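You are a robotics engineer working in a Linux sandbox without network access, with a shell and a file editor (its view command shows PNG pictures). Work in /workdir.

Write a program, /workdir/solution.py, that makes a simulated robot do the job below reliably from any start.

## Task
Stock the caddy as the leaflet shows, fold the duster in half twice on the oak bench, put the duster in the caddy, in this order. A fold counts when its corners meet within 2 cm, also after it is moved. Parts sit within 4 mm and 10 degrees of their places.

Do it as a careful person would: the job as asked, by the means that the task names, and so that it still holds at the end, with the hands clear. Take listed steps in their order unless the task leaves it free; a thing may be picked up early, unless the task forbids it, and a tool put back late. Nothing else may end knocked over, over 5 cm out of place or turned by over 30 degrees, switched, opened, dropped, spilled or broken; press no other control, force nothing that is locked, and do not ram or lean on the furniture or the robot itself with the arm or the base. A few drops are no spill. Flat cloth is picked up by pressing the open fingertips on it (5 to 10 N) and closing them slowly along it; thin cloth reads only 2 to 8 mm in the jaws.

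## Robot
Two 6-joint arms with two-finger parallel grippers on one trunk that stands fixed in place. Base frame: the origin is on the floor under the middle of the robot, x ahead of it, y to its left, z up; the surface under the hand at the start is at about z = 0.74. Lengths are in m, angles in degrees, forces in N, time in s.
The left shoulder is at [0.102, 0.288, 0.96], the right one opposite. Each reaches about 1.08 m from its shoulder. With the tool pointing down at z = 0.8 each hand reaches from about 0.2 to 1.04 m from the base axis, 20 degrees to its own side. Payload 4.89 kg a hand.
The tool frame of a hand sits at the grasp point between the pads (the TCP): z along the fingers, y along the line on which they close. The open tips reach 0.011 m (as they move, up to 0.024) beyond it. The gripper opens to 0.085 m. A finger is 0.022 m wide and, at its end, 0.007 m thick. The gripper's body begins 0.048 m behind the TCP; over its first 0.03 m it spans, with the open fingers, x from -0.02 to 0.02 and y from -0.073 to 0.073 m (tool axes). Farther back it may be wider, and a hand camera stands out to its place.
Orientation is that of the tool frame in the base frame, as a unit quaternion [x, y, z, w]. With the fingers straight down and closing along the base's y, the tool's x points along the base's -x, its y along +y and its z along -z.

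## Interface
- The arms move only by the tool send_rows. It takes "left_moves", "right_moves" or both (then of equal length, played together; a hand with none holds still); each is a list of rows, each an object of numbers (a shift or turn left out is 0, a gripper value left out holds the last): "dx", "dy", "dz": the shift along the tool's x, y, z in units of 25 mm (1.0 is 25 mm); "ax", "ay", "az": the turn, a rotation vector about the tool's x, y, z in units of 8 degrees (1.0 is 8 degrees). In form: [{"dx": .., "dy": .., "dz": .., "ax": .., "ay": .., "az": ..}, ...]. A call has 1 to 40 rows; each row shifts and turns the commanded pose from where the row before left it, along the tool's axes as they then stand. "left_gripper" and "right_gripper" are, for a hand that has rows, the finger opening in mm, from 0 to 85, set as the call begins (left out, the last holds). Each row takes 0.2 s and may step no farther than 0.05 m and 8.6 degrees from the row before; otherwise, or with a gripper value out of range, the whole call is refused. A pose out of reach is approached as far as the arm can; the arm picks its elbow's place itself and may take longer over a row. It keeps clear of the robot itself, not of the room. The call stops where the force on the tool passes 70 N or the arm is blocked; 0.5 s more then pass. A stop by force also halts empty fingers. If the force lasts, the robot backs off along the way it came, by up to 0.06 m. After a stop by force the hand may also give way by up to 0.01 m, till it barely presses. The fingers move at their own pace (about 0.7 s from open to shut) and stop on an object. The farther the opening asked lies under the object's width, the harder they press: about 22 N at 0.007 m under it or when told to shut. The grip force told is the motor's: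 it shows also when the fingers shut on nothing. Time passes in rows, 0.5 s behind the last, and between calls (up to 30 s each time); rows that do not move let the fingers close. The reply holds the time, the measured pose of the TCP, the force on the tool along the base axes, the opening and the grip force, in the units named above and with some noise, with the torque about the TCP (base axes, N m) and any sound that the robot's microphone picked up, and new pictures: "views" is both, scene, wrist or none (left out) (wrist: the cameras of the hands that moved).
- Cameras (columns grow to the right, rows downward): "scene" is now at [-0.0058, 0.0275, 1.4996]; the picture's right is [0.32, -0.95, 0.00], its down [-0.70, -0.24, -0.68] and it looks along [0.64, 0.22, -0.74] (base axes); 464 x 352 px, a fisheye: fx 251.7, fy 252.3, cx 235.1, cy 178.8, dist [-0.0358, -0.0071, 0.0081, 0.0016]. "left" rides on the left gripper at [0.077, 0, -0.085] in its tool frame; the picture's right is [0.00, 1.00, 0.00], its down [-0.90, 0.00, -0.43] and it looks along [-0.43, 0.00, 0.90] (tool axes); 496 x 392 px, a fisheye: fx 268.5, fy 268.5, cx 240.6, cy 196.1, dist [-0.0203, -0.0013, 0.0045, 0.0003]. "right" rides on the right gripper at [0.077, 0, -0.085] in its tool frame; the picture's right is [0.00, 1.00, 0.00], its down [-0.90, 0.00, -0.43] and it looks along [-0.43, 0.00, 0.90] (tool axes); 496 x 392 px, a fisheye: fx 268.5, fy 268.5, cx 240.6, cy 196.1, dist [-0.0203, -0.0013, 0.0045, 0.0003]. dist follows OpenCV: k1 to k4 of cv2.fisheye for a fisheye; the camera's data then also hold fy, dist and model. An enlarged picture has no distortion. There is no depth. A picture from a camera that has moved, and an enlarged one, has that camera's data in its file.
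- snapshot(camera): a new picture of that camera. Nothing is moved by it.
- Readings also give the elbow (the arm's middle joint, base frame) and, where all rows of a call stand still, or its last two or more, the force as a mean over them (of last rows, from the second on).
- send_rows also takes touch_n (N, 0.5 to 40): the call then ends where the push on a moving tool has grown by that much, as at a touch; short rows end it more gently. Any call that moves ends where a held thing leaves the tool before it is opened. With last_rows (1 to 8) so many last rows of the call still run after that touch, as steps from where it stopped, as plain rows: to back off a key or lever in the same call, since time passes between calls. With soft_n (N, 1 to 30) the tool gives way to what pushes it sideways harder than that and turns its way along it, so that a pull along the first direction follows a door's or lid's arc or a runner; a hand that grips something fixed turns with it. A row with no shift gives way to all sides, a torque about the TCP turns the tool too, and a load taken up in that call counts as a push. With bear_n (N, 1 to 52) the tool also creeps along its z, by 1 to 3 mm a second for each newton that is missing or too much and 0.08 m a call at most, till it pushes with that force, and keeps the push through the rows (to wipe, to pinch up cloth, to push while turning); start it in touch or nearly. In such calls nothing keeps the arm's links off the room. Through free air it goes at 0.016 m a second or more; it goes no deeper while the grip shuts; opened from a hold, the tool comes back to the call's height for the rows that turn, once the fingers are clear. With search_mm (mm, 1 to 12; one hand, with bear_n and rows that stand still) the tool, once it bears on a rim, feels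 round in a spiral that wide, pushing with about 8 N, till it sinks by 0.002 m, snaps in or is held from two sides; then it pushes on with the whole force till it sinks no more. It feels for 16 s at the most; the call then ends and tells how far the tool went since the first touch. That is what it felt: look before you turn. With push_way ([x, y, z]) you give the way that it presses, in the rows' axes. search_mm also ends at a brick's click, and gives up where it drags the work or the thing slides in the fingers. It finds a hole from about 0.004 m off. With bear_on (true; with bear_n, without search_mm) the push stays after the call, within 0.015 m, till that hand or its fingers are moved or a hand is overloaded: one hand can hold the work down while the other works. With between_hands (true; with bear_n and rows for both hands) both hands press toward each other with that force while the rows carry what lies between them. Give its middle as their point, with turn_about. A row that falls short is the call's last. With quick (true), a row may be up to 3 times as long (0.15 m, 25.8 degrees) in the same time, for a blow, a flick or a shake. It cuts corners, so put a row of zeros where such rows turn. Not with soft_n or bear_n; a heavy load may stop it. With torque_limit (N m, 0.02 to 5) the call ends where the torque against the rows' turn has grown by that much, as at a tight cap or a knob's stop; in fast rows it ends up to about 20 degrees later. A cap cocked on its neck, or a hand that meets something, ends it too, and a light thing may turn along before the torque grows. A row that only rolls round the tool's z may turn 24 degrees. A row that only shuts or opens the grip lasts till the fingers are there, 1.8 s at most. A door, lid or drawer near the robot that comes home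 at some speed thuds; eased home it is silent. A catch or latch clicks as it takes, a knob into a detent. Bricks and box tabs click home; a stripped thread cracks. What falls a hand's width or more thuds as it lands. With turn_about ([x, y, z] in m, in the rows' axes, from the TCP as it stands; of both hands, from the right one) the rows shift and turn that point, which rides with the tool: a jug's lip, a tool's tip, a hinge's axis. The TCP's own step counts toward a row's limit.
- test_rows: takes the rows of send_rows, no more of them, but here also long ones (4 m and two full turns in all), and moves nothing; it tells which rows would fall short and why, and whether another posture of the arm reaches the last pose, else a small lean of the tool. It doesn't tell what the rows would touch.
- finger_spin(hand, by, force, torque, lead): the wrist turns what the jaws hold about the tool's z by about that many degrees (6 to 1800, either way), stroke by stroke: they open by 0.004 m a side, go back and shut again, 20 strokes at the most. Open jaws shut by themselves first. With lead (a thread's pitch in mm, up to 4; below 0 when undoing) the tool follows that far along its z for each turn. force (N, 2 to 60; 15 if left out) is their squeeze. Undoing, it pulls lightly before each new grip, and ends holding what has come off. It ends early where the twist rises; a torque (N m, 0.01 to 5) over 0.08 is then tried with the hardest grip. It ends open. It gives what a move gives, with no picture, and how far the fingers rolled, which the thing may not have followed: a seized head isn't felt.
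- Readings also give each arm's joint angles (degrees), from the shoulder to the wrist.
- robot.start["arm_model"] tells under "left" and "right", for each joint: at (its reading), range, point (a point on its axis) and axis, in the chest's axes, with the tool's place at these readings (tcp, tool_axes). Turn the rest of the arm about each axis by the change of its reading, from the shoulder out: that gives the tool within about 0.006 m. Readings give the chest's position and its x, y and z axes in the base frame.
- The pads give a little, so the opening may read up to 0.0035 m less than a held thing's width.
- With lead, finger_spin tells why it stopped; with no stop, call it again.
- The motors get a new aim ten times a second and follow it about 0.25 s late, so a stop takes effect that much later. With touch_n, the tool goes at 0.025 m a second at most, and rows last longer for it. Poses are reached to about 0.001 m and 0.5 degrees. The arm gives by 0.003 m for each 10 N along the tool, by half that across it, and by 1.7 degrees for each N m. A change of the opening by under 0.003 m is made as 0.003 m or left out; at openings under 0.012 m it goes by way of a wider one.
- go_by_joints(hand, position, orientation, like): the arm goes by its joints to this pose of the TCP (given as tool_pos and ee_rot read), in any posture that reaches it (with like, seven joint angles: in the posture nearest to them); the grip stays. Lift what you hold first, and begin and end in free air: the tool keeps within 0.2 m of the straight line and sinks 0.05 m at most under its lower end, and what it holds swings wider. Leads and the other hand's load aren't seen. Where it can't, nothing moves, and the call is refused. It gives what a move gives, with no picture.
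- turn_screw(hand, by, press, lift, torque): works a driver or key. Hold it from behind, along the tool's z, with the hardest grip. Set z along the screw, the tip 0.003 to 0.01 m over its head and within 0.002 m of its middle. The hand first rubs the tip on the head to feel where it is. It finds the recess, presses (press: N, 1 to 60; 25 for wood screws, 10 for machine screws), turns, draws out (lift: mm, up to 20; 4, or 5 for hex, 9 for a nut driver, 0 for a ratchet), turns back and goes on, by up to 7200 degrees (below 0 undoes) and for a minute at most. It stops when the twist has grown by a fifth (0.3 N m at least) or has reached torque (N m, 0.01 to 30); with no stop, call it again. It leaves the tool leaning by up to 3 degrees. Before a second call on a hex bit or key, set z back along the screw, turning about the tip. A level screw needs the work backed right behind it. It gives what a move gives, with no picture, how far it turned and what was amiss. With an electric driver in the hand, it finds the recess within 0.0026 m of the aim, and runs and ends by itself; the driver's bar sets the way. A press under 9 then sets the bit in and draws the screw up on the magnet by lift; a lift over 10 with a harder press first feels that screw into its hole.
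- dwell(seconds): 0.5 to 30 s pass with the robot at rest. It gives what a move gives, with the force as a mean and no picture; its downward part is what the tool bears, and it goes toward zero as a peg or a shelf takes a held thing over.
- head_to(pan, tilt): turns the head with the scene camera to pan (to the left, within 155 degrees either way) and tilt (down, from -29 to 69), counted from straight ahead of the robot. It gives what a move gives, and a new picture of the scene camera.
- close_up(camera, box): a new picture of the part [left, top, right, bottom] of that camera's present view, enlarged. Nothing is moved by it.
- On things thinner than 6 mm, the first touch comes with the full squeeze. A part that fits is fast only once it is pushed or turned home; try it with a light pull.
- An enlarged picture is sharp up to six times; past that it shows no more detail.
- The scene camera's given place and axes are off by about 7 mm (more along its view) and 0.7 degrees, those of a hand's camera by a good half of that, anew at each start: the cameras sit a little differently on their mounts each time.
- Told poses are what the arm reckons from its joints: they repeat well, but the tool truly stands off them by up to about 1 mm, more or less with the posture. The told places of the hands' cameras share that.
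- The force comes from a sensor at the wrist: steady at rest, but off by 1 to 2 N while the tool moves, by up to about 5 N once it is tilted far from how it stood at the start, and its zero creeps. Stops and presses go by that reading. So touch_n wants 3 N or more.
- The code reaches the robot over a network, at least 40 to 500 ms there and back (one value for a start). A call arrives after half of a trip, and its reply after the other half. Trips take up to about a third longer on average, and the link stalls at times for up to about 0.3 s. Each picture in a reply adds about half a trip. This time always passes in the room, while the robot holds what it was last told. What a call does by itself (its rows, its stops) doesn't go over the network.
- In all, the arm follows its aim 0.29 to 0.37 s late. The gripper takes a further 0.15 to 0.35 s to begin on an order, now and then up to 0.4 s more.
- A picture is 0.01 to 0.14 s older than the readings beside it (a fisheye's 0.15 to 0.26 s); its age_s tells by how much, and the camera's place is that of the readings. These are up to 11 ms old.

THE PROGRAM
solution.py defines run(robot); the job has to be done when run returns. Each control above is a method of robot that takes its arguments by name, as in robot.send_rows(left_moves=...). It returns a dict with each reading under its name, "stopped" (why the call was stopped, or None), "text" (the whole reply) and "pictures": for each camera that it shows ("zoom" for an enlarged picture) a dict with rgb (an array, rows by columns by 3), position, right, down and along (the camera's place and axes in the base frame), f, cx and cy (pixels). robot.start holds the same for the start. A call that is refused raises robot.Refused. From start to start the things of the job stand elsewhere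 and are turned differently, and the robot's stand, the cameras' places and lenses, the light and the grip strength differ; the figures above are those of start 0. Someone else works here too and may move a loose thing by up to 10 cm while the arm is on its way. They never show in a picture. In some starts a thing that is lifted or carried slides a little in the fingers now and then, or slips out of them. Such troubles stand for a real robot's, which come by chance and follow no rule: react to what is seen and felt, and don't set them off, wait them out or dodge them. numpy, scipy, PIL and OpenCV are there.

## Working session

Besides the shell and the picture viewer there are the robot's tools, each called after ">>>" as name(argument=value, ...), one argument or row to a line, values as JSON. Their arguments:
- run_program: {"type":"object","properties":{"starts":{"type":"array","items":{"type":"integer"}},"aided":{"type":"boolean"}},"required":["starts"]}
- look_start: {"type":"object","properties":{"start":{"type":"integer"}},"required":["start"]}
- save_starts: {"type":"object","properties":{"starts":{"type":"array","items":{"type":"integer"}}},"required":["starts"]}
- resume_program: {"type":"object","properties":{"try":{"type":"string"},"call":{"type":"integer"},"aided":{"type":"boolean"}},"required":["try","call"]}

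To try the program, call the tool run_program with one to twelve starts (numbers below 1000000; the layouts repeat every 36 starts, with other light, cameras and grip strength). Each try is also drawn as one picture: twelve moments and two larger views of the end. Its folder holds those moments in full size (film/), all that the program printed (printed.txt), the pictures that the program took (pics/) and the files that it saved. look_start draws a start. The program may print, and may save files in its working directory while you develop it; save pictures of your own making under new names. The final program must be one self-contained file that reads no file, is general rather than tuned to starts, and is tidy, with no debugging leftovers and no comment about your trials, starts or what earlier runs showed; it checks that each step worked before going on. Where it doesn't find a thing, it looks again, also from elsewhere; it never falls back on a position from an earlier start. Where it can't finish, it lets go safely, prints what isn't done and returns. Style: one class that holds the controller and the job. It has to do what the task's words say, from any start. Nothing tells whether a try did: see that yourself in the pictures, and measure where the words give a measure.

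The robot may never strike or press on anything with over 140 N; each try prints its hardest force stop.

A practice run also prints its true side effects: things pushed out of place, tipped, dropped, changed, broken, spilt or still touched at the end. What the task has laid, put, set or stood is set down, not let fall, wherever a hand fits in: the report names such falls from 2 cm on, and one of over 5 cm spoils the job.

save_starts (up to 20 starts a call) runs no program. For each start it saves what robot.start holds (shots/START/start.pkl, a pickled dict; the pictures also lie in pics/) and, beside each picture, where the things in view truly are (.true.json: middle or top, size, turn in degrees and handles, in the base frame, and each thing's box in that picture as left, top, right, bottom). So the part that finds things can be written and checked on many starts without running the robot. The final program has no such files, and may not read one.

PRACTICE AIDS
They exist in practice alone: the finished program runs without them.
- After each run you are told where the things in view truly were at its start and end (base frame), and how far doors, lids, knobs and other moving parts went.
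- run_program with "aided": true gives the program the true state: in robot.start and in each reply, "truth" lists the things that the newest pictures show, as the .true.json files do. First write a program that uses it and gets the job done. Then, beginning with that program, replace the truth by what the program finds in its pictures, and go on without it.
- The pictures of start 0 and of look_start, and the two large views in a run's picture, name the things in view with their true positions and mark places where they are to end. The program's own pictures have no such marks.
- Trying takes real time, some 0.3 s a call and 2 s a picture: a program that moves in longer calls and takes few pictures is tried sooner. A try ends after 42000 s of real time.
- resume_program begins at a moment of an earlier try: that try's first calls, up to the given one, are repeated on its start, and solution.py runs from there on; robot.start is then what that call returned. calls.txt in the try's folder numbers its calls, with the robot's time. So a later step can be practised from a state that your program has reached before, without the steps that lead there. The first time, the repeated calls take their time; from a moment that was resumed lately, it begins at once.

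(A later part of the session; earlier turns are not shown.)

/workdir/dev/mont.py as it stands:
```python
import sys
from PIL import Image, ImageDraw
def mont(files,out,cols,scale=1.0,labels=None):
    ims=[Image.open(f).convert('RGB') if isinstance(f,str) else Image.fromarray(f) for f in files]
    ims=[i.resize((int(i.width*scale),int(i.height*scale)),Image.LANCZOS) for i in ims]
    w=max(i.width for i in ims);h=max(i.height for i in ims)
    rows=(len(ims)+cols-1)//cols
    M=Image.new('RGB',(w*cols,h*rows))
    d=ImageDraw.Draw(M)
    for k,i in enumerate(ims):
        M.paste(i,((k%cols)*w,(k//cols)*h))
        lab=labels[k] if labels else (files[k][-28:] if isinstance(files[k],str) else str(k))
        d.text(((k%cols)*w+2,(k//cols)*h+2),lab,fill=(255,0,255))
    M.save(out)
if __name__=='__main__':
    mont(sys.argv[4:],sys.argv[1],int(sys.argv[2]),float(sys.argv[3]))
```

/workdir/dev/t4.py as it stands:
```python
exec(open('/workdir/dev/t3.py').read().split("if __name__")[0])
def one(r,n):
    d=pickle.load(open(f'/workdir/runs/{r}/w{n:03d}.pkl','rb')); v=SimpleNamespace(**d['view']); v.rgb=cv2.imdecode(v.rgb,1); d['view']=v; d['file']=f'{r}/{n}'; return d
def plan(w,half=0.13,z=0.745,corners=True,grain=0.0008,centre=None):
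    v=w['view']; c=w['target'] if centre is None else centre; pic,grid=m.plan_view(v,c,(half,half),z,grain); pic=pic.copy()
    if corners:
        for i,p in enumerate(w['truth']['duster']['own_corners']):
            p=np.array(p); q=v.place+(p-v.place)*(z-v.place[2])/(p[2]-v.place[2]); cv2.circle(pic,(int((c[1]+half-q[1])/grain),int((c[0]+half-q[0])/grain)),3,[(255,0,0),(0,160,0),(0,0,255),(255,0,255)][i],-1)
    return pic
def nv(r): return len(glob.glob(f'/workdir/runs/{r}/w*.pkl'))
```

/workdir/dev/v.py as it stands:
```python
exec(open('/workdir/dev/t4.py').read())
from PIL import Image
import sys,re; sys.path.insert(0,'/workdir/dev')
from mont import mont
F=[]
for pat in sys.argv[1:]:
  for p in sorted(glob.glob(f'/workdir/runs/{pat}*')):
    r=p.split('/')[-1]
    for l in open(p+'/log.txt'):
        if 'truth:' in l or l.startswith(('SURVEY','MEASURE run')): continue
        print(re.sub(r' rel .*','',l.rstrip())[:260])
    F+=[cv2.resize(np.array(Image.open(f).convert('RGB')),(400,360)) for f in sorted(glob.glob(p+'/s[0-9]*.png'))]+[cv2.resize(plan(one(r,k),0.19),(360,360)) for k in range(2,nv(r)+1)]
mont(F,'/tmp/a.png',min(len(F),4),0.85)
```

```bash
cd /workdir && cat src/e_cloth.py
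```

```text
    # ---------------------------------------------------------------- handling the duster

    def survey(self, offset=(0.03, 0), half=(0.23, 0.28), distance=0.48, lift=0.001, hand=None):
        """The duster's outline and area, seen from above a point that is counted from the work place."""
        target = self.work + [*offset, lift]
        view = self.look(hand or self.nearer_hand(target), target, (*half, 0), distance)
        picture, grid = plan_view(view, target, half, target[2])
        return largest_outline(is_duster(picture), grid)

    def find_duster(self):
        """The duster's outline and area, at the work place or else anywhere on the bench."""
        for offset in ((0.03, 0), (0.03, -0.28), (0.03, 0.28), (0.15, -0.3), (0.15, 0.3)):
            outline, area = self.survey(offset)
            if area > 0.004:
                return outline, area
        raise Trouble("the duster is not to be seen")

    def measure(self, *where):
        """The four edges of the folded duster."""
        outline, area = self.survey(*where, hand="right")
        if area < 0.015:
            raise Mishap("the duster does not lie where it was laid")
        return fit_quad(outline)

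    def room_to_pinch(self, spot, yaw):
        fingers = [spot + direction(yaw + 90) * reach for reach in (-0.03, 0, 0.03)]
        things = [thing for thing in (self.board, rectangle(self.caddy, CADDY)) if thing is not None]
        clear = all(outside(thing, finger) > 0.018 for thing in things for finger in fingers)
        return clear and all(-0.01 < finger[0] - self.edge < 0.33 for finger in fingers)

    def approach(self, grips, height):
        """Legs that bring the hands down over grips, {hand: (spot, yaw)} with or without a lean after the yaw."""
        legs = [{hand: self.raised(hand) for hand in grips}]
        if len(grips) == 2:
            apart = (grips["left"][0] - grips["right"][0]) * 0.15
            apart[1] = max(apart[1] + 0.04, 0.15 - 3 * apart[1])
            legs.append({hand: pose(at(spot + SIDE[hand] * apart, TRAVEL_Z + 0.04), *attitude)
                         for hand, (spot, *attitude) in grips.items()})
        return legs + [{hand: pose(at(spot, z), *attitude) for hand, (spot, *attitude) in grips.items()}
                       for z in (TRAVEL_Z, height)]

    def holding(self, hands=HANDS):
        return [hand for hand in hands if EMPTY < self.opening(hand) < 0.02]

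    def pinch(self, grips, opening=50, force=7, come=True, floor=BENCH_Z):
        """Press the open fingertips on the cloth and close them along it; gives the hands that hold."""
        touch = floor + TIP - np.interp(opening, [45, 65], [0.001, 0.005])
        if not self.follow(self.approach(grips, touch + 0.012)[0 if come else -1:], grip=opening):
            return []
        self.follow(self.approach(grips, touch)[-1:], step=0.004, bear_n=force, rest=1)
        if max(self.place(hand)[2] for hand in grips) > touch + 0.014:
            return []
        for width in (25, 0) if opening <= 60 else (50, 35, 20, 0):
            self.wait(grips, 3, grip=width, bear_n=force)
        self.follow([{hand: shifted(self.pose(hand), dz=0.012) for hand in grips}], rest=1)
        return self.holding(grips)

    def grab(self, grips, inward):
        """Pinch, and try again a little farther in with a hand that got nothing."""
        held = self.pinch(grips)
        for bite in (0.008, 0.016):
            again = {hand: (spot + inward[hand] * bite, yaw) for hand, (spot, yaw) in grips.items()
                     if hand not in held and np.linalg.norm(self.place(hand)[:2] - spot) < 0.02}
            if again:
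                held += self.pinch(again, 65, come=False)
        loose = [hand for hand in grips if hand not in held]
        if loose:
            self.let_go(loose, np.zeros(2), 50)
        return held

    def tow(self, legs, **options):
        """Move hands that hold the duster, and make sure that they still do."""
        if not self.follow(legs, **options) or len(self.holding(legs[-1])) < len(legs[-1]):
            raise Mishap("the duster slipped or could not be carried")

    def let_go(self, hands, away, opening=28):
        """Open, draw the fingers off the cloth and make sure that none of it came along."""
        for _ in range(3):
            self.wait(hands, grip=opening)
            low = {hand: self.pose(hand) for hand in hands}
            self.follow([{hand: shifted(q, away * reach, rise) for hand, q in low.items()}
                         for reach, rise in ((0.012, 0.006), (0.015, 0.04), (0.015, 0.1))], step=0.03)
            self.wait(hands, 3, grip=0)
            hands = self.holding(hands)
            if not hands:
                return
            self.follow([{hand: shifted(low[hand], dz=0.02) for hand in hands}])
            opening = 70

    def abreast(self, x, z, span, yaws, y=0.0, slew=0.0):
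        """The hands of yaws side by side, about a point that is counted from the work place."""
        half = at(direction(90 + slew) * span / 2, 0)
        return {hand: pose(self.work + [x, y, z] + SIDE[hand] * half, yaw + slew) for hand, yaw in yaws.items()}

    def lifting(self, poses, x, height):
        """Legs that lift two grips and swing them side by side; also their span and their yaws there."""
        line = (poses["left"] - poses["right"])[:2]
        middle = (poses["left"] + poses["right"])[:2] / 2 - self.work[:2]
        span, slew = np.linalg.norm(line), wrap(heading(line) - 90)
        yaws = {hand: poses[hand][3] - slew for hand in HANDS}
        legs = [self.abreast(middle[0] * (1 - t) + x * t, z, span, yaws, middle[1] * (1 - t), slew * (1 - t))
                for t, z in ((0, 0.12), (1 / 3, 0.2), (2 / 3, max(0.2, height - 0.06)), (1, height))]
        return legs, span, yaws

    def pair_grips(self, left, right):
        """Grips at two spots, with the jaws closing across the line between them."""
        line = heading(right - left)
        swing = wrap(-90 - line) / 2
        return {hand: (spot, self.easy_yaw(hand, spot, line + swing) - swing)
                for hand, spot in zip(HANDS, (left, right))}

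    def trail_out(self, hand):
        """Let the duster hang from one hand and lay it out long across the bench."""
        self.park(OTHER[hand])
        yaw, side = self.pose(hand)[3], SIDE[hand]
        way = [(-0.07, 0.17, 0.47), (-0.07, 0.17, 0.41), (-0.06, 0.1, 0.36), (-0.03, -0.03, 0.2), (0, -0.155, 0.034)]
        self.move(hand, self.raised(hand, TRAVEL_Z + 0.03),
                  *[pose(self.work + [x, y * side, z], yaw) for x, y, z in way])
        self.let_go([hand], np.array([0, -side]))

    def draw_over_edge(self, span, yaws, low, end):
        """Lower the hanging cloth in front of the bench and draw it over the edge, which smooths it."""
        high = self.place("right")[2] - BENCH_Z
        self.tow([self.abreast(-0.2, z, span, yaws) for z in (high, low)], step=0.035)
        way = [(-0.15, 0.055 + (low - 0.09) / 2), (-0.09, 0.045), (end, 0.031)]
        self.tow([self.abreast(x, z, span, yaws) for x, z in way], step=0.025)

    def hang_and_lay(self):
        """Let the duster hang from both hands, pull its upper edge taut and lay it down."""
        legs, span, yaws = self.lifting({hand: self.pose(hand) for hand in HANDS}, -0.135, 0.37)
        self.tow(legs, rest=1)
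        if span < 0.32 and not self.follow([self.abreast(-0.135, 0.37, 0.33, yaws)], step=0.004, touch_n=3.5):
            span = np.linalg.norm(self.place("left") - self.place("right")) - 0.008
        else:
            span = max(span, 0.33)
        self.tow([self.abreast(-0.135, 0.37, span, yaws)], step=0.01)
        self.draw_over_edge(span, yaws, 0.14, 0.125)
        self.let_go(HANDS, np.array([1, 0]))

    def ranked_pairs(self, outline, area, tried):
        """Pairs of tips to hang the duster by, the most promising first; tried lists the last hangings."""
        tips, ranked = outline_tips(outline), []
        for i, one in enumerate(tips):
            for other in tips[:i]:
                line, middle = one.place - other.place, (one.place + other.place) / 2
                length = np.linalg.norm(line)
                if not 0.22 < length < 0.42:
                    continue
                off = np.abs((outline - one.place) @ [-line[1], line[0]]) / length
                bulge = min(off[other.index:one.index].max(), np.r_[off[:other.index], off[one.index:]].max())
                score = one.merit + other.merit
                if area < 0.042 and not tried:
                    score = score / 2 + length / 0.03
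                else:
                    score -= max(0, (0.305 if area > 0.07 else 0.28) - length) / 0.015
                    score -= max(0, length - 0.335) / 0.02 + min(bulge, 0.04) / 0.04 + 6 * middle[0]
                    score -= 4 * sum(abs(area - then) < 0.004 and np.linalg.norm(middle - there) < 0.04
                                     for then, there in tried)
                ranked.append((score, one, other))
        return [pair for _, *pair in sorted(ranked, key=lambda entry: -entry[0])]

    def take_two(self, outline, area, tried):
        """Pinch the best pair of tips that the hands can get at; None if there is none."""
        for pair in self.ranked_pairs(outline, area, tried)[:8]:
            pair.sort(key=lambda tip: -tip.place[1])
            for left, right in (pair, pair[::-1]):
                if left.place[1] - right.place[1] < -0.06:
                    continue
                for bite in (0.027, 0.04):
                    grips = self.pair_grips(*(tip.place + tip.inward * bite for tip in (left, right)))
                    if all(self.room_to_pinch(*grip) for grip in grips.values()):
                        legs = self.approach(grips, BENCH_Z + TIP)
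                        if self.reachable(legs + self.lifting(legs[-1], -0.135, 0.37)[0]):
                            tried.append((area, (left.place + right.place) / 2))
                            return self.grab(grips, {"left": left.inward, "right": right.inward})
                        break
        return None

    def take_one(self, outline, boldness):
        """Pinch the sharpest tip that a hand can get at."""
        tips = outline_tips(outline)
        tips.sort(key=lambda tip: tip.bend / 40 - np.linalg.norm(tip.place - outline.mean(0)) / 0.03
                  + tip.place[0] / 0.06 + boldness * self.dice.normal())
        first = self.nearer_hand(self.work)
        for bite in (0.027, 0.05):
            for tip in tips:
                spot = tip.place + tip.inward * bite
                for hand in (first, OTHER[first]):
                    grips = {hand: (spot, self.easy_yaw(hand, spot, heading(tip.inward)))}
                    if self.room_to_pinch(*grips[hand]):
                        self.park(OTHER[hand])
                        if self.reachable(self.approach(grips, BENCH_Z + TIP)):
                            return self.grab(grips, {hand: tip.inward})
        return []

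    def spread_out(self):
        """Hang the duster up and lay it down until it lies open; gives its edges."""
        tried = None
        for attempt in range(24):
            outline, area = self.find_duster()
            if area > 0.07:
                sheet = fit_quad(outline)
                self.debug("SHEET", sheet)
                if sheet.edges[0] > DUSTER - 0.008 and sheet.edges[2] > DUSTER - 0.017 and sheet.stray < 0.02:
                    return sheet
            held = None if tried is None or len(tried) > 4 else self.take_two(outline, area, tried)
            if held is None:
                held = self.take_one(outline, min(attempt / 8, 1))
            if len(held) == 2:
                self.hang_and_lay()
            elif held:
                self.trail_out(held[0])
                tried = []
        raise Trouble("the duster would not lie open")

    def first_fold(self, sheet):
        """Pinch the middles of the side hems, let the halves hang together and trail them down, end on to the robot."""
        near_left, near_right, far_right, far_left = sheet.corners
        left = near_left + unit(far_left - near_left) * (DUSTER / 2 + 0.005)
        right = near_right + unit(far_right - near_right) * (DUSTER / 2 + 0.005)
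        inset, yaw = unit(right - left) * 0.02, heading(left - right)
        if len(self.pinch({"left": (left + inset, yaw), "right": (right - inset, yaw)})) < 2:
            raise Mishap("the hems were not caught")
        held = {hand: self.pose(hand) for hand in HANDS}
        span, yaws = np.linalg.norm(self.place("left") - self.place("right")), dict.fromkeys(HANDS, 90)
        x = self.edge - OVERHANG + DUSTER / 2 - self.work[0]
        y = max(min(-self.work[1], 0.03), rectangle(self.caddy, CADDY)[:, 1].max() + 0.125 - self.work[1])
        self.tow([{hand: shifted(q, dz=0.16) for hand, q in held.items()}], step=0.02, rest=2)
        self.debug("HANG")
        self.tow([self.abreast(x, 0.2, span, yaws, (y + 0.188) * t, -90 * t) for t in np.linspace(0, 1, 16)],
                 step=0.02, rest=3)
        way = [(0.188, 0.172), (0.128, 0.156), (0.068, 0.13), (0.008, 0.088), (-0.062, 0.031)]
        self.tow([self.abreast(x, z, span, yaws, y + aside, -90) for aside, z in way], step=0.015)
        self.debug("LAID")
        self.let_go(HANDS, np.array([0, -1]), 20)
        return self.measure((x, y), (0.2, 0.13), 0.42, 0.002)

    @staticmethod
    def clasp(grips, x, z, pitch, slew=0.0):
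        """Poses with the fingertips at grips, {hand: xy}, but x ahead and z up, and with the wrists pitched ahead."""
        poses = {}
        for hand, spot in grips.items():
            side = SIDE[hand] * (len(grips) - 1)
            yaw = 90 if side < 0 else -90
            turn = Rotation.from_euler("ZYX", [slew, pitch, -SPLAY * side], degrees=True) * rotation(pose(UP, yaw))
            tips = at(spot + x * direction(slew), BENCH_Z + z)
            poses[hand] = pose(tips - turn.apply(UP) * TIP, *attitude(turn, yaw + slew))
        return poses

    def take_overhang(self, grips):
        """Take an edge that juts over the bench's front by its faces; gives how deep it is in the jaws."""
        jut = self.edge - max(spot[0] for spot in grips.values())
        bite = min(0.019, (jut - 0.004) / np.sin(np.radians(-PITCH)))
        self.debug("JUT", [round(self.edge - spot[0], 4) for spot in grips.values()], bite)
        if not 0.011 < jut < 0.04:
            raise Mishap("the duster does not jut over the bench's edge as it should")

        def under(rise, opening, back=0.0, down=0.0):
            """Poses with the lower pads under the edge when that has been bent up by so many degrees."""
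            x, z = jut * direction(180 - rise) + [jut - back, -down] + bite * direction(-PITCH - 90)
            x = min(x, jut - 0.004) if z < 0.003 else x
            jaw = opening / 2000 * direction(-PITCH) + opening ** 2 / 1e6 * direction(-PITCH - 90)
            return self.clasp(grips, x + jaw[0], z + jaw[1], PITCH)

        self.park(*HANDS)
        wide = self.clasp({hand: spot + [0, 0.12 * SIDE[hand]] for hand, spot in grips.items()}, 0.02, 0.2, 0)
        way = [wide, self.clasp(grips, 0.01, 0.1, PITCH / 2), under(0, 68, 0.025), under(-40, 68, 0.025, 0.005)]
        if not (self.follow(way, grip=68) and self.follow([under(-40, 68, 0, 0.005)], step=0.006, touch_n=6)):
            raise Mishap("the hands did not get under the duster")
        self.debug("JAWS")
        self.follow([under(rise, 68) for rise in range(-40, 61, 20)], step=0.005)
        self.debug("JAWS")
        for opening in (51, 34, 17, 0):
            self.follow([under(60, opening, 0, -0.002)], step=0.005, grip=opening, rest=1)
        self.debug("JAWS")
        if len(self.holding(grips)) < len(grips):
            raise Mishap("the edge of the duster was not caught")
        return bite

    def far_corner(self):
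        """The far left corner of the strip, seen by the left hand while it holds the near end."""
        target = at([self.edge + 0.15, self.place("left")[1] - 0.01], BENCH_Z + 0.003)
        picture, grid = plan_view(self.enlarge("left", target, (0.07, 0.06, 0)), target, (0.07, 0.06), target[2])
        outline, area = largest_outline(is_duster(picture), grid)
        if area < 0.0012:
            raise Mishap("the far end of the duster is not where it should be")
        self.debug("FAR", corner_of(outline, [1, 1]) - self.work[:2])
        return corner_of(outline, [1, 1])

    def second_fold(self, strip):
        """Lift the near end of the strip, draw the far end up to half way and lay the one on the other."""
        near = corner_of(strip.outline, [-1, 1])
        grips = {"left": near - [0, 0.014], "right": corner_of(strip.outline, [-1, -1]) + [0, 0.017]}
        bite = self.take_overhang(grips)
        self.tow([self.clasp(grips, 0.01, 0.05, PITCH), self.clasp(grips, -0.01, 0.115, PITCH / 2)], step=0.015)
        height = 0.175
        for _ in range(3):
            self.tow([self.clasp(grips, -0.025, height, 0)], step=0.012, rest=2)
            far = self.far_corner()
            excess = far[0] - (self.edge - 0.028 + DUSTER / 2)
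            if excess < 0.003:
                break
            height += excess
        self.debug("HANG")
        for way in ((0, 0.15, 0), (0.3, 0.115, 5), (0.6, 0.075, 12)), ((0.9, 0.03, 18), (1, 0.012, 20)):
            x, y = self.far_corner() - near - [bite, 0]
            above = {hand: spot + [0, y] for hand, spot in grips.items()}
            self.tow([self.clasp(above, share * x, z, pitch) for share, z, pitch in way], step=0.012, rest=2)
        self.debug("LAID")
        self.let_go(HANDS, np.array([1, 0]), 18)
        return self.measure((-0.11, near[1] - DUSTER / 4 - self.work[1]), (0.14, 0.13), 0.36, 0.004)

    def stow(self, packet):
        """Hang the packet by the middle of its crease and draw it over the caddy's left wall into the well."""
        middle = packet.corners[:2].mean(0)
        beside = packet.outline[np.abs(packet.outline[:, 1] - middle[1]) < 0.012]
        grip = {"right": np.array([beside[:, 0].min(), middle[1]])}
        self.take_overhang(grip)
        way = [(0.02, 0.05, PITCH), (0.045, 0.12, PITCH / 2), (0.07, 0.18, 0)]
        self.tow([self.clasp(grip, *stop) for stop in way], step=0.015, rest=2)
        self.debug("HANG")
        well, slew = {"right": placed(self.caddy, WELL)}, self.caddy[2] + 90
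        way = [(0.15, 0.17, 0), (0.135, 0.15, 0), (0.075, 0.105, -8), (0.015, 0.06, -16), (-0.05, 0.02, -25)]
        self.tow([self.clasp(well, *way[0], slew)], step=0.008, rest=3)
        self.debug("HANG")
        self.tow([self.clasp(well, *stop, slew) for stop in way[1:]], step=0.012, rest=1)
        self.debug("LAID")
        self.let_go(well, np.array([0, -1]), 20)
        return self.measure(well["right"] - self.work[:2], (0.097, 0.11), 0.36, 0.01)
```

```bash
cd /workdir && cat src/a_head.py src/c_motion.py src/f_job.py src/y_dbg.py src/y_state.py | cut -c1-400; grep -n "^50[0-6]" runs/045_start140/calls.txt | cut -c1-200
```

```text
"""Stock the caddy, fold the duster twice on the bench and lay it in the caddy's well.

A pose is [x, y, z, yaw, lean_x, lean_y]: the TCP in the base frame (m), the turn of the
downward tool about the vertical, and how far its wrist leans toward +x and +y (degrees).
"""
from itertools import product
from types import SimpleNamespace

import cv2
import numpy as np
from scipy.ndimage import gaussian_filter1d, grey_closing, map_coordinates, maximum_filter1d
from scipy.optimize import least_squares, minimize
from scipy.spatial.transform import Rotation

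HANDS = ("left", "right")
OTHER = {"left": "right", "right": "left"}
SIDE = {"left": 1, "right": -1}
BASE_AXIS = {"left": np.array([0.06, 0.42]), "right": np.array([0.06, -0.42])}
TOOL_DOWN = Rotation.from_quat([0, 1, 0, 0])
CAMERA_PLACE = np.array([0.077, 0.0, -0.085])
CAMERA_AXES = np.array([[0, 1, 0], [-0.903, 0, -0.4297], [-0.4297, 0, 0.903]]).T

BENCH_Z = 0.74
TIP = 0.0255            # from the TCP to the shut fingertips
TRAVEL_Z = 0.90         # the fingertips clear everything that stands on the bench
DUSTER = 0.315          # side of the duster
OVERHANG = 0.021        # of an edge of the duster that is to be taken by its faces
SPLAY = 6               # outward lean of two hands that work side by side
PITCH = -40             # of hands that reach under an overhang
EMPTY = 0.0012          # jaws that read less than this hold nothing


class Trouble(Exception):
    """A step that cannot be finished."""


class Mishap(Exception):
    """Something has gone wrong with the duster, so that it has to be spread out anew."""


def unit(v):
    return np.asarray(v, float) / (np.linalg.norm(v) + 1e-12)


def heading(v):
    return np.degrees(np.arctan2(v[1], v[0]))


def direction(angle):
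    return np.array([np.cos(np.radians(angle)), np.sin(np.radians(angle))])


def wrap(angle, middle=0.0, span=360.0):
    return (angle - middle + span / 2) % span - span / 2 + middle


def at(xy, z):
    return np.array([xy[0], xy[1], z], float)


def pose(place, yaw=0.0, lean=(0.0, 0.0)):
    return np.array([*place, yaw, *lean], float)


def shifted(q, xy=(0.0, 0.0), dz=0.0):
    return q + [xy[0], xy[1], dz, 0, 0, 0]


def rotation(q):
    lean = Rotation.from_rotvec([-q[5], q[4], 0], degrees=True)
    return lean * Rotation.from_euler("z", q[3], degrees=True) * TOOL_DOWN


def attitude(turn, yaw):
    """Yaw and leans of a tool that is turned so, with the yaw nearest to the given one."""
    up = turn.apply([0, 0, -1])
    lean = unit(up[:2]) * np.degrees(np.arccos(np.clip(up[2], -1, 1)))
    upright = Rotation.from_rotvec([lean[1], -lean[0], 0], degrees=True) * turn
    return wrap(heading(upright.apply([-1, 0, 0])), yaw), lean


def project(view, points):
    """Pixels of base-frame points."""
    p = (np.asarray(points, float) - view.place) @ view.axes
    if view.dist is None:
        return p[..., :2] / p[..., 2:] * view.focus + view.centre
    r = np.hypot(p[..., 0], p[..., 1]) + 1e-12
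    t = np.arctan2(r, p[..., 2])
    bent = t * np.polyval([*view.dist[::-1], 1], t * t)
    return p[..., :2] * (bent / r)[..., None] * view.focus + view.centre


def plan_view(view, centre, half, z, grain=0.001):
    """The picture laid onto a level plane, and the xy of each of its pixels."""
    ahead, across = (np.arange(h - grain / 2, -h, -grain) for h in half)
    grid = np.stack(np.broadcast_arrays(centre[0] + ahead[:, None], centre[1] + across, z), -1)
    pixels = project(view, grid).astype(np.float32)
    return cv2.remap(view.rgb, pixels[..., 0], pixels[..., 1], cv2.INTER_LINEAR), grid[..., :2]


def hues(rgb, blur=1.0):
    """Log ratios red/green and green/blue, and the log brightness."""
    level = np.log(cv2.GaussianBlur(rgb.astype(np.float32), (0, 0), blur) + 8)
    return level[..., 0] - level[..., 1], level[..., 1] - level[..., 2], level.mean(-1)


def is_duster(rgb):
    red, yellow, _ = hues(rgb)
    return (yellow > 0.56) & (red > 0.03) & (red < 0.4)


def is_board(rgb):
    red, yellow, _ = hues(rgb, 2)
    return (red < 0) & (yellow - red > 0.2)


def largest_outline(mask, grid, step=0.002):
    """Counter-clockwise outline of the largest patch, evenly spaced, and its area."""
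    mask = cv2.morphologyEx(mask.astype(np.uint8), cv2.MORPH_CLOSE, np.ones((3, 3)))
    patches = cv2.findContours(mask, cv2.RETR_EXTERNAL, cv2.CHAIN_APPROX_NONE)[0]
    patch = max(patches, key=cv2.contourArea, default=())
    if len(patch) < 20:
        return None, 0.0
    ring = grid[patch[:, 0, 1], patch[:, 0, 0]]
    area = np.sum(ring[:, 0] * np.roll(ring[:, 1], -1) - ring[:, 1] * np.roll(ring[:, 0], -1)) / 2
    ring = np.vstack([ring, ring[:1]])[::1 if area > 0 else -1]
    along = np.r_[0, np.cumsum(np.hypot(*np.diff(ring, axis=0).T))]
    stops = np.arange(0, along[-1], step)
    return np.c_[np.interp(stops, along, ring[:, 0]), np.interp(stops, along, ring[:, 1])], abs(area)


def fit_quad(outline):
    """Four straight edges through an outline; corners near-left, near-right, far-right, far-left."""
    turn = wrap(cv2.minAreaRect(np.float32(outline * 1000))[2], 0, 90)
    lines = []
    for normal in (direction(turn + a) for a in (180, 270, 0, 90)):
        tangent = np.array([-normal[1], normal[0]])
        u, v = outline @ tangent, outline @ normal
        edge = (np.abs(u - (u.max() + u.min()) / 2) < 0.38 * np.ptp(u)) & (v > (v.max() + v.min()) / 2)
        slope, offset = np.polyfit(u[edge], v[edge], 1)
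        lines.append(np.r_[normal - slope * tangent, offset] / np.hypot(1, slope))
    lines = np.array(lines)
    corners = np.array([np.linalg.solve(lines[[i - 1, i], :2], lines[[i - 1, i], 2]) for i in range(4)])
    return SimpleNamespace(
        outline=outline,
        corners=corners,
        edges=np.hypot(*(np.roll(corners, -1, 0) - corners).T),
        stray=np.abs((outline @ lines[:, :2].T - lines[:, 2]).max(1)).max(),
        gaps=np.array([np.hypot(*(outline - c).T).min() for c in corners]))


def corner_of(outline, signs):
    """The corner of a squarely lying outline that points along signs of x and y, from the edges beside it."""
    points = outline * signs
    beside = np.abs(points[points.sum(1).argmax()] - points - 0.015) < 0.01
    return np.array([points[beside[:, 1], 0].max(), points[beside[:, 0], 1].max()]) * signs


def outline_tips(outline):
    """Convex bends of an outline, each rated by how much it looks like a corner of the cloth."""
    ring = gaussian_filter1d(outline, 1, axis=0, mode="wrap")
    back, ahead = np.roll(ring, 12, 0) - ring, np.roll(ring, -12, 0) - ring
    bend = (heading(back.T) - heading(ahead.T)) % 360
    tips = []
    for i in np.nonzero((-bend == maximum_filter1d(-bend, 21, mode="wrap")) & (bend < 160))[0]:
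        arms, waviness = [], 0.0
        for way in (-1, 1):
            arm = ring[(i + way * np.arange(3, 26)) % len(ring)]
            _, spread, axes = np.linalg.svd(arm - arm.mean(0))
            arms.append(axes[0] * np.sign(axes[0] @ (arm[-1] - arm[0])))
            waviness += spread[1] / np.sqrt(len(arm))
        angle = np.degrees(np.arccos(np.clip(arms[0] @ arms[1], -1, 1)))
        inward = unit(ring[(i + np.arange(-15, 16)) % len(ring)].mean(0) - ring[i])
        merit = -max(0, angle - 100) / 25 - max(0, 80 - angle) / 80 - min(waviness, 0.006) / 0.004
        tips.append(SimpleNamespace(index=i, place=ring[i], inward=inward, bend=bend[i], merit=merit))
    return tips


def outside(polygon, point):
    """Distance of a point from a polygon, negative inside."""
    return -cv2.pointPolygonTest(np.float32(polygon * 1000), tuple(map(float, point * 1000)), True) / 1000


class Job:
    """The controller of the two arms and their cameras, and the job that it does."""

    def __init__(self, robot):
        self.robot = robot
        self.state = robot.start
        self.lens = {hand: robot.start["pictures"][hand] for hand in HANDS}
        self.mount = {hand: np.zeros(6) for hand in HANDS}
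        self.dice = np.random.default_rng(0)
        self.edge = 0.35        # x of the bench's front edge, once it is seen
        self.work = None        # middle of the free stretch of bench between caddy and board
        self.caddy = None
        self.board = None
        self.heap = None
        self.seen = {}

    # ---------------------------------------------------------------- moving

    def call(self, control, **arguments):
        reply = getattr(self.robot, control)(**arguments)
        if "left_tool_pos" in reply:
            self.state = reply
        return reply

    def place(self, hand):
        return np.array(self.state[hand + "_tool_pos"], float)

    def turn(self, hand):
        return Rotation.from_quat(self.state[hand + "_ee_rot"])

    def opening(self, hand):
        return self.state[hand + "_grip_width"]

    def pose(self, hand):
        """The hand's pose, with the yaw counted as far as the wrist has really turned."""
        joints = self.state[hand + "_joint angles"]
        return pose(self.place(hand), *attitude(self.turn(hand), (joints[6] - joints[0]) * SIDE[hand]))

    def raised(self, hand, z=TRAVEL_Z):
        now = self.pose(hand)
        return pose(at(now, z), now[3], now[4:] * (now[2] > z - 0.03)) if now[2] < z else now

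    def easy_yaw(self, hand, place, yaw, span=180.0):
        """Of the equivalent yaws, the one nearest the middle of the wrist's range."""
        return wrap(yaw, heading(place[:2] - BASE_AXIS[hand]) + 12 * SIDE[hand], span)

    def rows(self, legs, step, swing):
        """Rows that lead through legs, a list of {hand: pose}."""
        aim = {hand: self.pose(hand) for hand in legs[0]}
        rows = {hand: [] for hand in aim}
        for leg in legs:
            ways = {hand: leg[hand] - aim[hand] for hand in aim}
            count = max(max(np.linalg.norm(way[:3]) / step, (abs(way[3]) + np.hypot(*way[4:])) / swing)
                        for way in ways.values())
            count = max(1, int(np.ceil(count - 1e-6)))
            for hand, way in ways.items():
                for _ in range(count):
                    back = rotation(aim[hand]).inv()
                    aim[hand] = aim[hand] + way / count
                    shift = back.apply(way[:3] / count) / 0.025
                    twist = (back * rotation(aim[hand])).as_rotvec(degrees=True) / 8
                    rows[hand].append(dict(zip(("dx", "dy", "dz", "ax", "ay", "az"), map(float, [*shift, *twist]))))
        return rows

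    def follow(self, legs, step=0.045, grip=None, rest=0, **options):
        """Move the hands through legs; tells whether they got there."""
        rows = {hand: part + [{"dx": 0.0}] * rest for hand, part in self.rows(legs, step, 8.4).items()}
        for first in range(0, len(rows[next(iter(rows))]), 40):
            moves = {hand + "_moves": part[first:first + 40] for hand, part in rows.items()}
            if grip is not None:
                moves.update({hand + "_gripper": float(grip) for hand in rows})
            if self.call("send_rows", **moves, **options)["stopped"]:
                return False
        return all(np.linalg.norm(self.place(hand) - q[:3]) < 0.006 for hand, q in legs[-1].items())

    def move(self, hand, *poses, **options):
        return self.follow([{hand: q} for q in poses], **options)

    def wait(self, hands, rows=2, **options):
        return self.follow([{hand: self.pose(hand) for hand in hands}], rest=rows - 1, **options)

    def reachable(self, legs):
        rows = self.rows(legs, 0.2, 45)
        try:
            reply = self.call("test_rows", **{hand + "_moves": part for hand, part in rows.items()})
        except self.robot.Refused:
            return False
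        return "hand would fall short" not in reply["text"]

    def route(self, hand, goal, height=TRAVEL_Z):
        """Poses that lead up, across and down to a goal, and keep back from the leaflet on the way."""
        start, end = self.raised(hand, height), shifted(goal, dz=max(0.0, height - goal[2]))
        far = self.edge + 0.29 if abs(end[1] - start[1]) > 0.15 else np.inf
        return [start, *[shifted(q, (far - q[0], 0)) for q in (start, end) if q[0] > far], end, goal]

    def park(self, *hands, grip=None):
        """Take hands up and out to their own sides."""
        for hand in hands:
            goal = pose([0.42, 0.55 * SIDE[hand], BENCH_Z + 0.28])
            if np.linalg.norm(self.place(hand) - goal[:3]) > 0.02:
                self.move(hand, *self.route(hand, goal), grip=grip)
            if np.linalg.norm(self.place(hand) - goal[:3]) > 0.08:
                self.untangle(hand, goal)

    def untangle(self, hand, goal):
        """Bring an arm that straight moves leave stuck back to the posture that it began in."""
        try:
            self.call("go_by_joints", hand=hand, position=goal[:3].tolist(), orientation=rotation(goal).as_quat().tolist(),
                      like=list(self.robot.start[hand + "_joint angles"]))
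        except self.robot.Refused:
            raise Trouble(f"the {hand} arm is stuck") from None

    # ---------------------------------------------------------------- seeing

    def view(self, hand, picture):
        """A picture with its camera, put right by what is known of the camera's mount."""
        return remounted(SimpleNamespace(
            rgb=picture["rgb"], dist=picture.get("dist"), place=np.array(picture["position"]),
            axes=Rotation.from_matrix(np.c_[picture["right"], picture["down"], picture["along"]]).as_matrix(),
            focus=np.array([picture["f"], picture.get("fy", picture["f"])]),
            centre=np.array([picture["cx"], picture["cy"]])), self.mount[hand])

    def enlarge(self, hand, target, half):
        """An enlarged picture from a hand's camera that takes in a box about the target."""
        turn = self.turn(hand)
        right, down, along = (turn.as_matrix() @ CAMERA_AXES).T
        whole = self.view(hand, dict(self.lens[hand], position=self.place(hand) + turn.apply(CAMERA_PLACE),
                                     right=right, down=down, along=along))
        pixels = project(whole, target + (np.indices((3, 3, 3)).reshape(3, -1).T - 1) * half)
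        size = np.array(whole.rgb.shape[1::-1])
        low = np.clip(pixels.min(0), 0, size - 40)
        high = np.clip(pixels.max(0), low + 40, size)
        reply = self.call("close_up", camera=hand, box=[int(v) for v in (*low, *high)])
        view = self.view(hand, reply["pictures"]["zoom"])
        view.scale = view.focus[0] / ((target - view.place) @ view.axes[:, 2])
        return view

    def look(self, hand, target, half, distance, slant=(0, 0), yaw=0.0, grip=0):
        """Bring the hand's camera that far over the target, slanting toward +x and +y, and take a picture."""
        goal = pose(target, yaw, slant + 8.5 * direction(yaw))
        goal[:3] -= rotation(goal).apply(CAMERA_PLACE + distance * unit([-0.15, 0, 1]))
        self.park(OTHER[hand])
        self.move(hand, *self.route(hand, goal), grip=grip, rest=2)
        return self.enlarge(hand, target, half)

    def nearer_hand(self, place):
        return min(HANDS, key=lambda hand: np.linalg.norm(place[:2] - BASE_AXIS[hand]))

    # ---------------------------------------------------------------- the job

    def lay_down_duster(self):
        """Put the duster back on the bench from wherever the hands have it, and clear the hands."""
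        self.wait(HANDS, 3)
        keeper = next(iter(self.holding()), None)
        for hand in HANDS:
            if hand != keeper:
                self.wait([hand], 3, grip=max(30, self.opening(hand) * 1000 - 1))
                self.move(hand, shifted(self.pose(hand), (-0.015, 0.03 * SIDE[hand]), 0.04), step=0.02)
                self.park(hand)
        if keeper:
            self.trail_out(keeper)

    def fold_and_stow(self):
        for _ in range(4):
            try:
                return self.stow(self.second_fold(self.first_fold(self.spread_out())))
            except Mishap as mishap:
                print(f"Folding anew: {mishap}.")
                self.lay_down_duster()
        raise Trouble("the duster could not be folded and put away")

import pickle, time, builtins, traceback
from PIL import Image
np.set_printoptions(precision=4,suppress=True,linewidth=200)
_log=open('log.txt','w')
def print(*a,**k): builtins.print(*a,file=_log,flush=True)
TN={'brush':'stubby brush'}
def mm(v): return np.round(np.array(v)*1000,1).tolist()
_locate=locate_part
def locate_part(views,part):
    s=Dbg.me; t0=time.time(); f=_locate(views,part); t=s.P.get(TN.get(part.name,part.name)); o=f'  LOC {part.name} '
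    if f is not None:
        c=f.foot+f.axis*part.heights[-1]/2; o+=f'c {mm(c)} tilt {np.degrees(np.arccos(f.axis[2])):.0f} hd {heading(f.axis):.0f} q {np.round(f.quality,2)} tot {f.total:.0f}'
        if t: o+=f" ERR {mm(c-t['centre'])} truetilt {t['tilt']}"
    print(o,f'{time.time()-t0:.1f}s'); return f
class Dbg(Job):
    n=0; k=0; truth=None; tag='it'; t0=time.time(); P={}; nv=0
    def __init__(s,robot):
        Job.__init__(s,robot); Dbg.me=s; s.take(robot.start)
    def take(s,r):
        if r.get('truth') is not None:
            s.truth=r['truth']
            for t in s.truth:
                if 'top' in t: continue
                old=s.P.get(t['name'])
                if old and 'centre' in t and np.linalg.norm(np.subtract(old['centre'],t['centre']))>0.003: print('   truth:',t['name'],t['centre'],'tilt',t.get('tilt'),'yaw',t.get('yaw'),'c',s.n)
                s.P[t['name']]=t
    def debug(s,*a):
        if a[0]=='INHAND':
            _,hold,seat,best,steady,area=a; h=hold.hand; t=s.P.get(TN.get(s.cur.name,s.cur.name)); o=''
            if t: o='truemid-exp '+str(mm(s.turn(h).inv().apply(np.array(t['centre'])-s.place(h))-hold.foot-hold.axis*s.cur.heights[-1]/2))+f" tilt {t['tilt']}"
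            print('INHAND',s.cur.name[:5],'ang',round(hold.angle),'d',mm(seat['foot']-hold.foot),round(seat['angle']-hold.angle),f'best {best/area:.2f} gain {(best-steady)/area:.2f}',o,'w',s.nv)
        elif a[0]=='FAR':
            C=s.corners(); print('FAR',mm(a[1]),None if C is None else mm((C-s.work)[np.argsort(C[:,2])[:2]]))
        elif a[0]=='SHEET': s.quad('SHEET',a[1])
        elif a[0]=='JAWS':
            for h in HANDS:
                v=s.call('close_up',camera=h,box=[160,160,320,290])['pictures']['zoom']; s.k+=1; Image.fromarray(v['rgb']).save(f's{s.k:02d}_{a[0]}{h}.png')
            print(a[0],np.round(1000*(s.corners()-s.place('right'))).astype(int).tolist(),s.place('right'),s.place('left'))
        elif a[0] in('HANG','LAID'):
            v=s.call('close_up',camera='right',box=[60,40,430,390])['pictures']['zoom']; s.k+=1; Image.fromarray(v['rgb']).save(f's{s.k:02d}_{a[0]}.png'); C=s.corners(); D=np.linalg.norm(C[:,None]-C,axis=-1)*1000
            print(a[0],np.round(1000*(C-s.place('right'))).astype(int).tolist(),'D',np.round([D[0,1],D[1,2],D[2,3],D[3,0],D[0,2],D[1,3]]).astype(int).tolist(),'c',s.n)
        else: print(*a)
    cap=2500; wide=50; low=True
    def quad(s,tag,q):
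        C=s.corners(); o=f"{tag} edges {mm(q.edges)} stray {mm(q.stray)} gaps {mm(q.gaps)} rel {mm(q.corners-s.work[:2])}"
        if C is not None:
            D=np.linalg.norm(C[:,None]-C,axis=-1)*1000
            o+=f"\n     TRUE {mm(C-s.work)} d01,12,23,30,02,13 {np.round([D[0,1],D[1,2],D[2,3],D[3,0],D[0,2],D[1,3]]).astype(int).tolist()}"
        print(o,s.stamp())
    def survey(s,*a,**k):
        r=Job.survey(s,*a,**k); t=s.P.get('duster'); print('SURVEY area %.4f'%r[1],t and t.get('open'),s.stamp()); return r
    def measure(s,*a):
        q=Job.measure(s,*a); s.quad('MEASURE '+traceback.extract_stack()[-2].name,q); return q
    def pinch(s,grips,*a,**k):
        r=Job.pinch(s,grips,*a,**k); C=s.corners()
        print('PINCH',{h:(mm(sp-s.work[:2]),round(y),round(s.opening(h)*1000,1),None if C is None else round(1000*np.hypot(*(C[:,:2]-sp).T).min())) for h,(sp,y,*_) in grips.items()},r,s.stamp()); return r
    def has_slid(s,hold,part):
        s.cur=part; s.hold0=SimpleNamespace(**vars(hold)); return Job.has_slid(s,hold,part)
    def call(s,control,**a):
        if s.state['time_s']>s.cap: raise KeyError('time cap')
        r=Job.call(s,control,**a); s.n+=1; s.take(r)
        if r.get('stopped') and 'as much as was asked' not in r['stopped']: print('STOP c',s.n,r['stopped'][:160])
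        if control=='test_rows' and 'every row' not in r['text']: print('TEST',r['text'][:130].replace('\n',' '))
        if 'search_mm' in a: print('SEARCH',r['text'][-260:].replace('\n',' '),list(r)[-6:])
        if 'sound' in r and r['sound']: print('SOUND c',s.n,r['sound'])
        return r
    def corners(s):
        t=s.P.get('duster'); return None if t is None else np.array(t['own_corners'])
    def follow(s,legs,**k):
        ok=Job.follow(s,legs,**k)
        if not ok and not k.get('touch_n') and not k.get('bear_n'): print('SHORT c',s.n,{h:np.round(s.place(h)-q[:3],3).tolist() for h,q in legs[-1].items()})
        elif not ok and k.get('touch_n') and len(legs[-1])==2: print('TOUCH2 c',s.n,{h:(mm(s.place(h)-q[:3]),s.state[h+'_wrist_force']) for h,q in legs[-1].items()},s.state['stopped'])
        return ok
    def enlarge(s,hand,target,half):
        s.v=v=Job.enlarge(s,hand,target,half); s.nv+=1
        d=dict(vars(v),rgb=cv2.imencode('.png',v.rgb)[1])
        pickle.dump(dict(view=d,truth=dict(s.P),fresh=[t['name'] for t in s.truth or []],by=[f.name for f in traceback.extract_stack()[-5:-1]],hand=hand,target=target,half=half,call=s.n,hold=getattr(s,'hold0',None),part=getattr(s,'cur',PARTS[0]).hole,caddy=s.caddy,work=s.work,board=s.board,edge=s.edge,mount=s.mount,pose=s.pose(hand)),open(f'w{s.nv:03d}.pkl','wb'))
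        return v
    def stamp(s): return f"t {s.state['time_s']:.0f} real {time.time()-s.t0:.0f} c {s.n} w {s.nv}"
    def tr(s,name,key='centre'): return s.P.get(name,{}).get(key)
    def calibrate(s,hand):
        r=Job.calibrate(s,hand); m=s.mount[hand]; print('CAL',hand,r,mm(m[:3]),np.round(np.degrees(m[3:]),2),'caddy',s.caddy,s.tr('caddy'),s.stamp()); return r
    def find_caddy(s,*a,**k):
        r=Job.find_caddy(s,*a,**k); print('CADDY',s.caddy,s.tr('caddy'),s.stamp()); return r
    def map_bench(s):
        Job.map_bench(s); print('MAP edge-caddy',round(s.edge-s.caddy[0],4),'work',s.work,'board',None if s.board is None else s.board.mean(0),s.tr('cleaning job board'),s.stamp())
    def scan(s,hand,centre,half,parts):
        print('SCAN',hand,centre,half,s.stamp()); return Job.scan(s,hand,centre,half,parts)
    def pick(s,part,fit,check):
        r=Job.pick(s,part,fit,check); print('PICK',part.name,r and (r.hand,round(r.angle),s.opening(r.hand),s.pose(r.hand).round(3)),s.stamp()); return r
    def release(s,hand,part):
        print('RELEASE',hand,s.pose(hand).round(4),s.state[hand+'_wrist_force'],s.opening(hand),s.stamp()); Job.release(s,hand,part)
    def insert(s,hold,part):
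        r=Job.insert(s,hold,part); print('INSERT',part.name,r,s.stamp()); return r
STATES=[{'name': '045_start116', 'keys': [[0.4779, 0.2318, 0.857], [0.4802, 0.211, 0.8096], [0.4815, 0.1797, 0.8111], [0.4845, 0.1482, 0.8101], [0.4865, 0.1172, 0.8103], [0.4889, 0.0859, 0.8106], [0.4903, 0.0546, 0.8107], [0.5108, 0.0211, 0.8106], [0.5295, -0.0116, 0.8093], [0.5478, -0.0442, 0.8382], [0.568, -0.0767, 0.8444], [0.5805, -0.0996, 0.8393], [0.5805, -0.0996, 0.8393], [0.5959, -0.099, 0
class Rob:
    def __init__(s,r): s.r=r; s.start=dict(r.start); s.start['pictures']={h:r.snapshot(camera=h)['pictures'][h] for h in HANDS}
    def __getattr__(s,k): return getattr(s.r,k)
def resumed(robot,cls=None):
    rb=Rob(robot); s=(cls or Dbg)(rb); s.call('dwell',seconds=0.5)
    st=min(STATES,key=lambda t:np.abs(np.subtract(t['keys'],s.place('right'))).sum(1).min()); print('STATE',st['name']); s.name=st['name']
    s.caddy,s.work,s.board=(np.array(st[k]) for k in('caddy','work','board')); s.edge=st['edge']; s.mount={h:np.array(v) for h,v in st['mount'].items()}
    return s
def shot(s,tag,hand=None,half=0.13,dz=-0.08):
    """scene zoom on what hangs under the right hand; true corners in the tool frame"""
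    c=s.place('right')+[0,0,dz]
    if hand: v=s.enlarge(hand,c,(half,)*3)
    else:
        if not hasattr(s,'scene'): s.scene=s.call('snapshot',camera='scene')['pictures']['scene']
        p=s.scene; w=SimpleNamespace(dist=p['dist'],place=np.array(p['position']),axes=np.c_[p['right'],p['down'],p['along']],focus=np.array([p['f'],p['fy']]),centre=np.array([p['cx'],p['cy']]))
        px=project(w,c); b=np.clip([px[0]-55,px[1]-50,px[0]+55,px[1]+50],0,[464,352,464,352]).astype(int).tolist(); v=SimpleNamespace(rgb=s.call('close_up',camera='scene',box=b)['pictures']['zoom']['rgb'])
    s.k+=1; Image.fromarray(v.rgb).save(f's{s.k:02d}_{tag}.png'); C=s.corners()
    print('SHOT',tag,np.round(1000*(C-s.place('right'))).astype(int).tolist(),'maxd',round(1000*np.linalg.norm(C[:,None]-C,axis=-1).max()))
500:500 811.0 s send_rows
501:501 815.0 s send_rows
502:502 819.2 s send_rows
503:503 819.3 s close_up
504:504 823.4 s send_rows
505:505 828.1 s send_rows
506:506 829.9 s send_rows
```

>>> resume_program(
  try="045_start140",
  call=503,
  aided=true,
)

```text
start 140: the program ran to its end; ended at 870 s after 30 calls; force stops 0; side effects: none; picture: runs/046_start140/film.png
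truly, at the start (base frame, m): stubby brush middle [0.759, 0.378, 0.752], turned -108.0 degrees; air puffer middle [0.475, 0.509, 0.795], turned -154.0 degrees; cleaner bottle middle [0.507, 0.423, 0.785], turned -124.0 degrees; swab tube middle [0.581, 0.51, 0.783], turned -35.0 degrees; duster middle [0.645, 0.172, 0.759], its own corners [[0.595, 0.13, 0.741], [0.547, 0.207, 0.742], [0.634, 0.152, 0.78], [0.736, 0.114, 0.748]], 20% lying open; oak bench top [0.728, 0.13, 0.74], turned -90.0 degrees; caddy top [0.571, -0.175, 0.746], turned -90.0 degrees; cleaning job board middle [0.598, 0.465, 0.744], turned -90.0 degrees; caddy middle [0.598, -0.175, 0.755], turned -90.0 degrees
truly, at the end (base frame, m): stubby brush middle [0.7, -0.098, 0.791], turned -163.0 degrees; air puffer middle [0.7, -0.15, 0.8], turned 177.0 degrees; cleaner bottle middle [0.701, -0.203, 0.79], turned -127.0 degrees; swab tube middle [0.701, -0.252, 0.788], turned -172.0 degrees; duster middle [0.574, -0.175, 0.752], its own corners [[0.526, -0.106, 0.747], [0.502, -0.112, 0.761], [0.496, -0.094, 0.747], [0.508, -0.093, 0.747]], 27% lying open; oak bench top [0.728, 0.13, 0.74], turned -90.0 degrees; caddy top [0.572, -0.175, 0.746], turned -90.0 degrees; caddy middle [0.599, -0.175, 0.755], turned -90.0 degrees; cleaning job board middle [0.598, 0.465, 0.744], turned -90.0 degrees
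truly, parts that move: door lever turns from 0 (shut) to 40 (open) degrees: -0 at the start, -0 to -0 on the way, -0 at the end
```

```bash
cd /workdir && python dev/v.py 046_
```

```text
STATE 045_start140
     TRUE [[-32.3, -26.5, 1.0], [-38.3, -30.5, 15.0], [-27.3, -24.5, 6.0], [-36.3, -20.5, 1.0]] d01,12,23,30,02,13 [16, 15, 11, 7, 7, 17] t 823 real 1297 c 3 w 1
JUT [np.float64(0.0195)] 0.019
JAWS [[127, 68, -5], [121, 64, 9], [132, 70, 0], [123, 73, -5]] [0.4181 0.0685 0.7459] [0.4205 0.55   1.0185]
JAWS [[127, 68, -39], [121, 64, -25], [132, 70, -34], [123, 73, -39]] [0.4182 0.0685 0.7804] [0.4204 0.55   1.0185]
JAWS [[147, 68, -24], [133, 63, -9], [152, 70, -19], [143, 74, -24]] [0.3964 0.0686 0.7653] [0.4204 0.55   1.0185]
HANG [[-27, 73, -152], [25, 59, -144], [21, 75, -162], [-21, 65, -154]] D [54, 24, 44, 10, 49, 47] c 19
HANG [[-57, -37, -155], [-67, 11, -144], [-75, -12, -163], [-50, -28, -161]] D [50, 31, 30, 13, 32, 46] c 21
LAID [[-46, 129, -37], [-70, 122, -24], [-77, 141, -37], [-64, 142, -37]] D [28, 24, 13, 21, 32, 25] c 23
MEASURE stow edges [166.8, 154.7, 159.6, 158.7] stray 11.5 gaps [2.5, 13.1, 1.3, 2.6]
     TRUE [[-51.3, -268.5, 7.0], [-75.3, -274.5, 21.0], [-81.3, -256.5, 7.0], [-69.3, -255.5, 7.0]] d01,12,23,30,02,13 [28, 24, 12, 22, 32, 24] t 870 real 1480 c 28 w 2
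DONE t 870 real 1480 c 28 w 2
```

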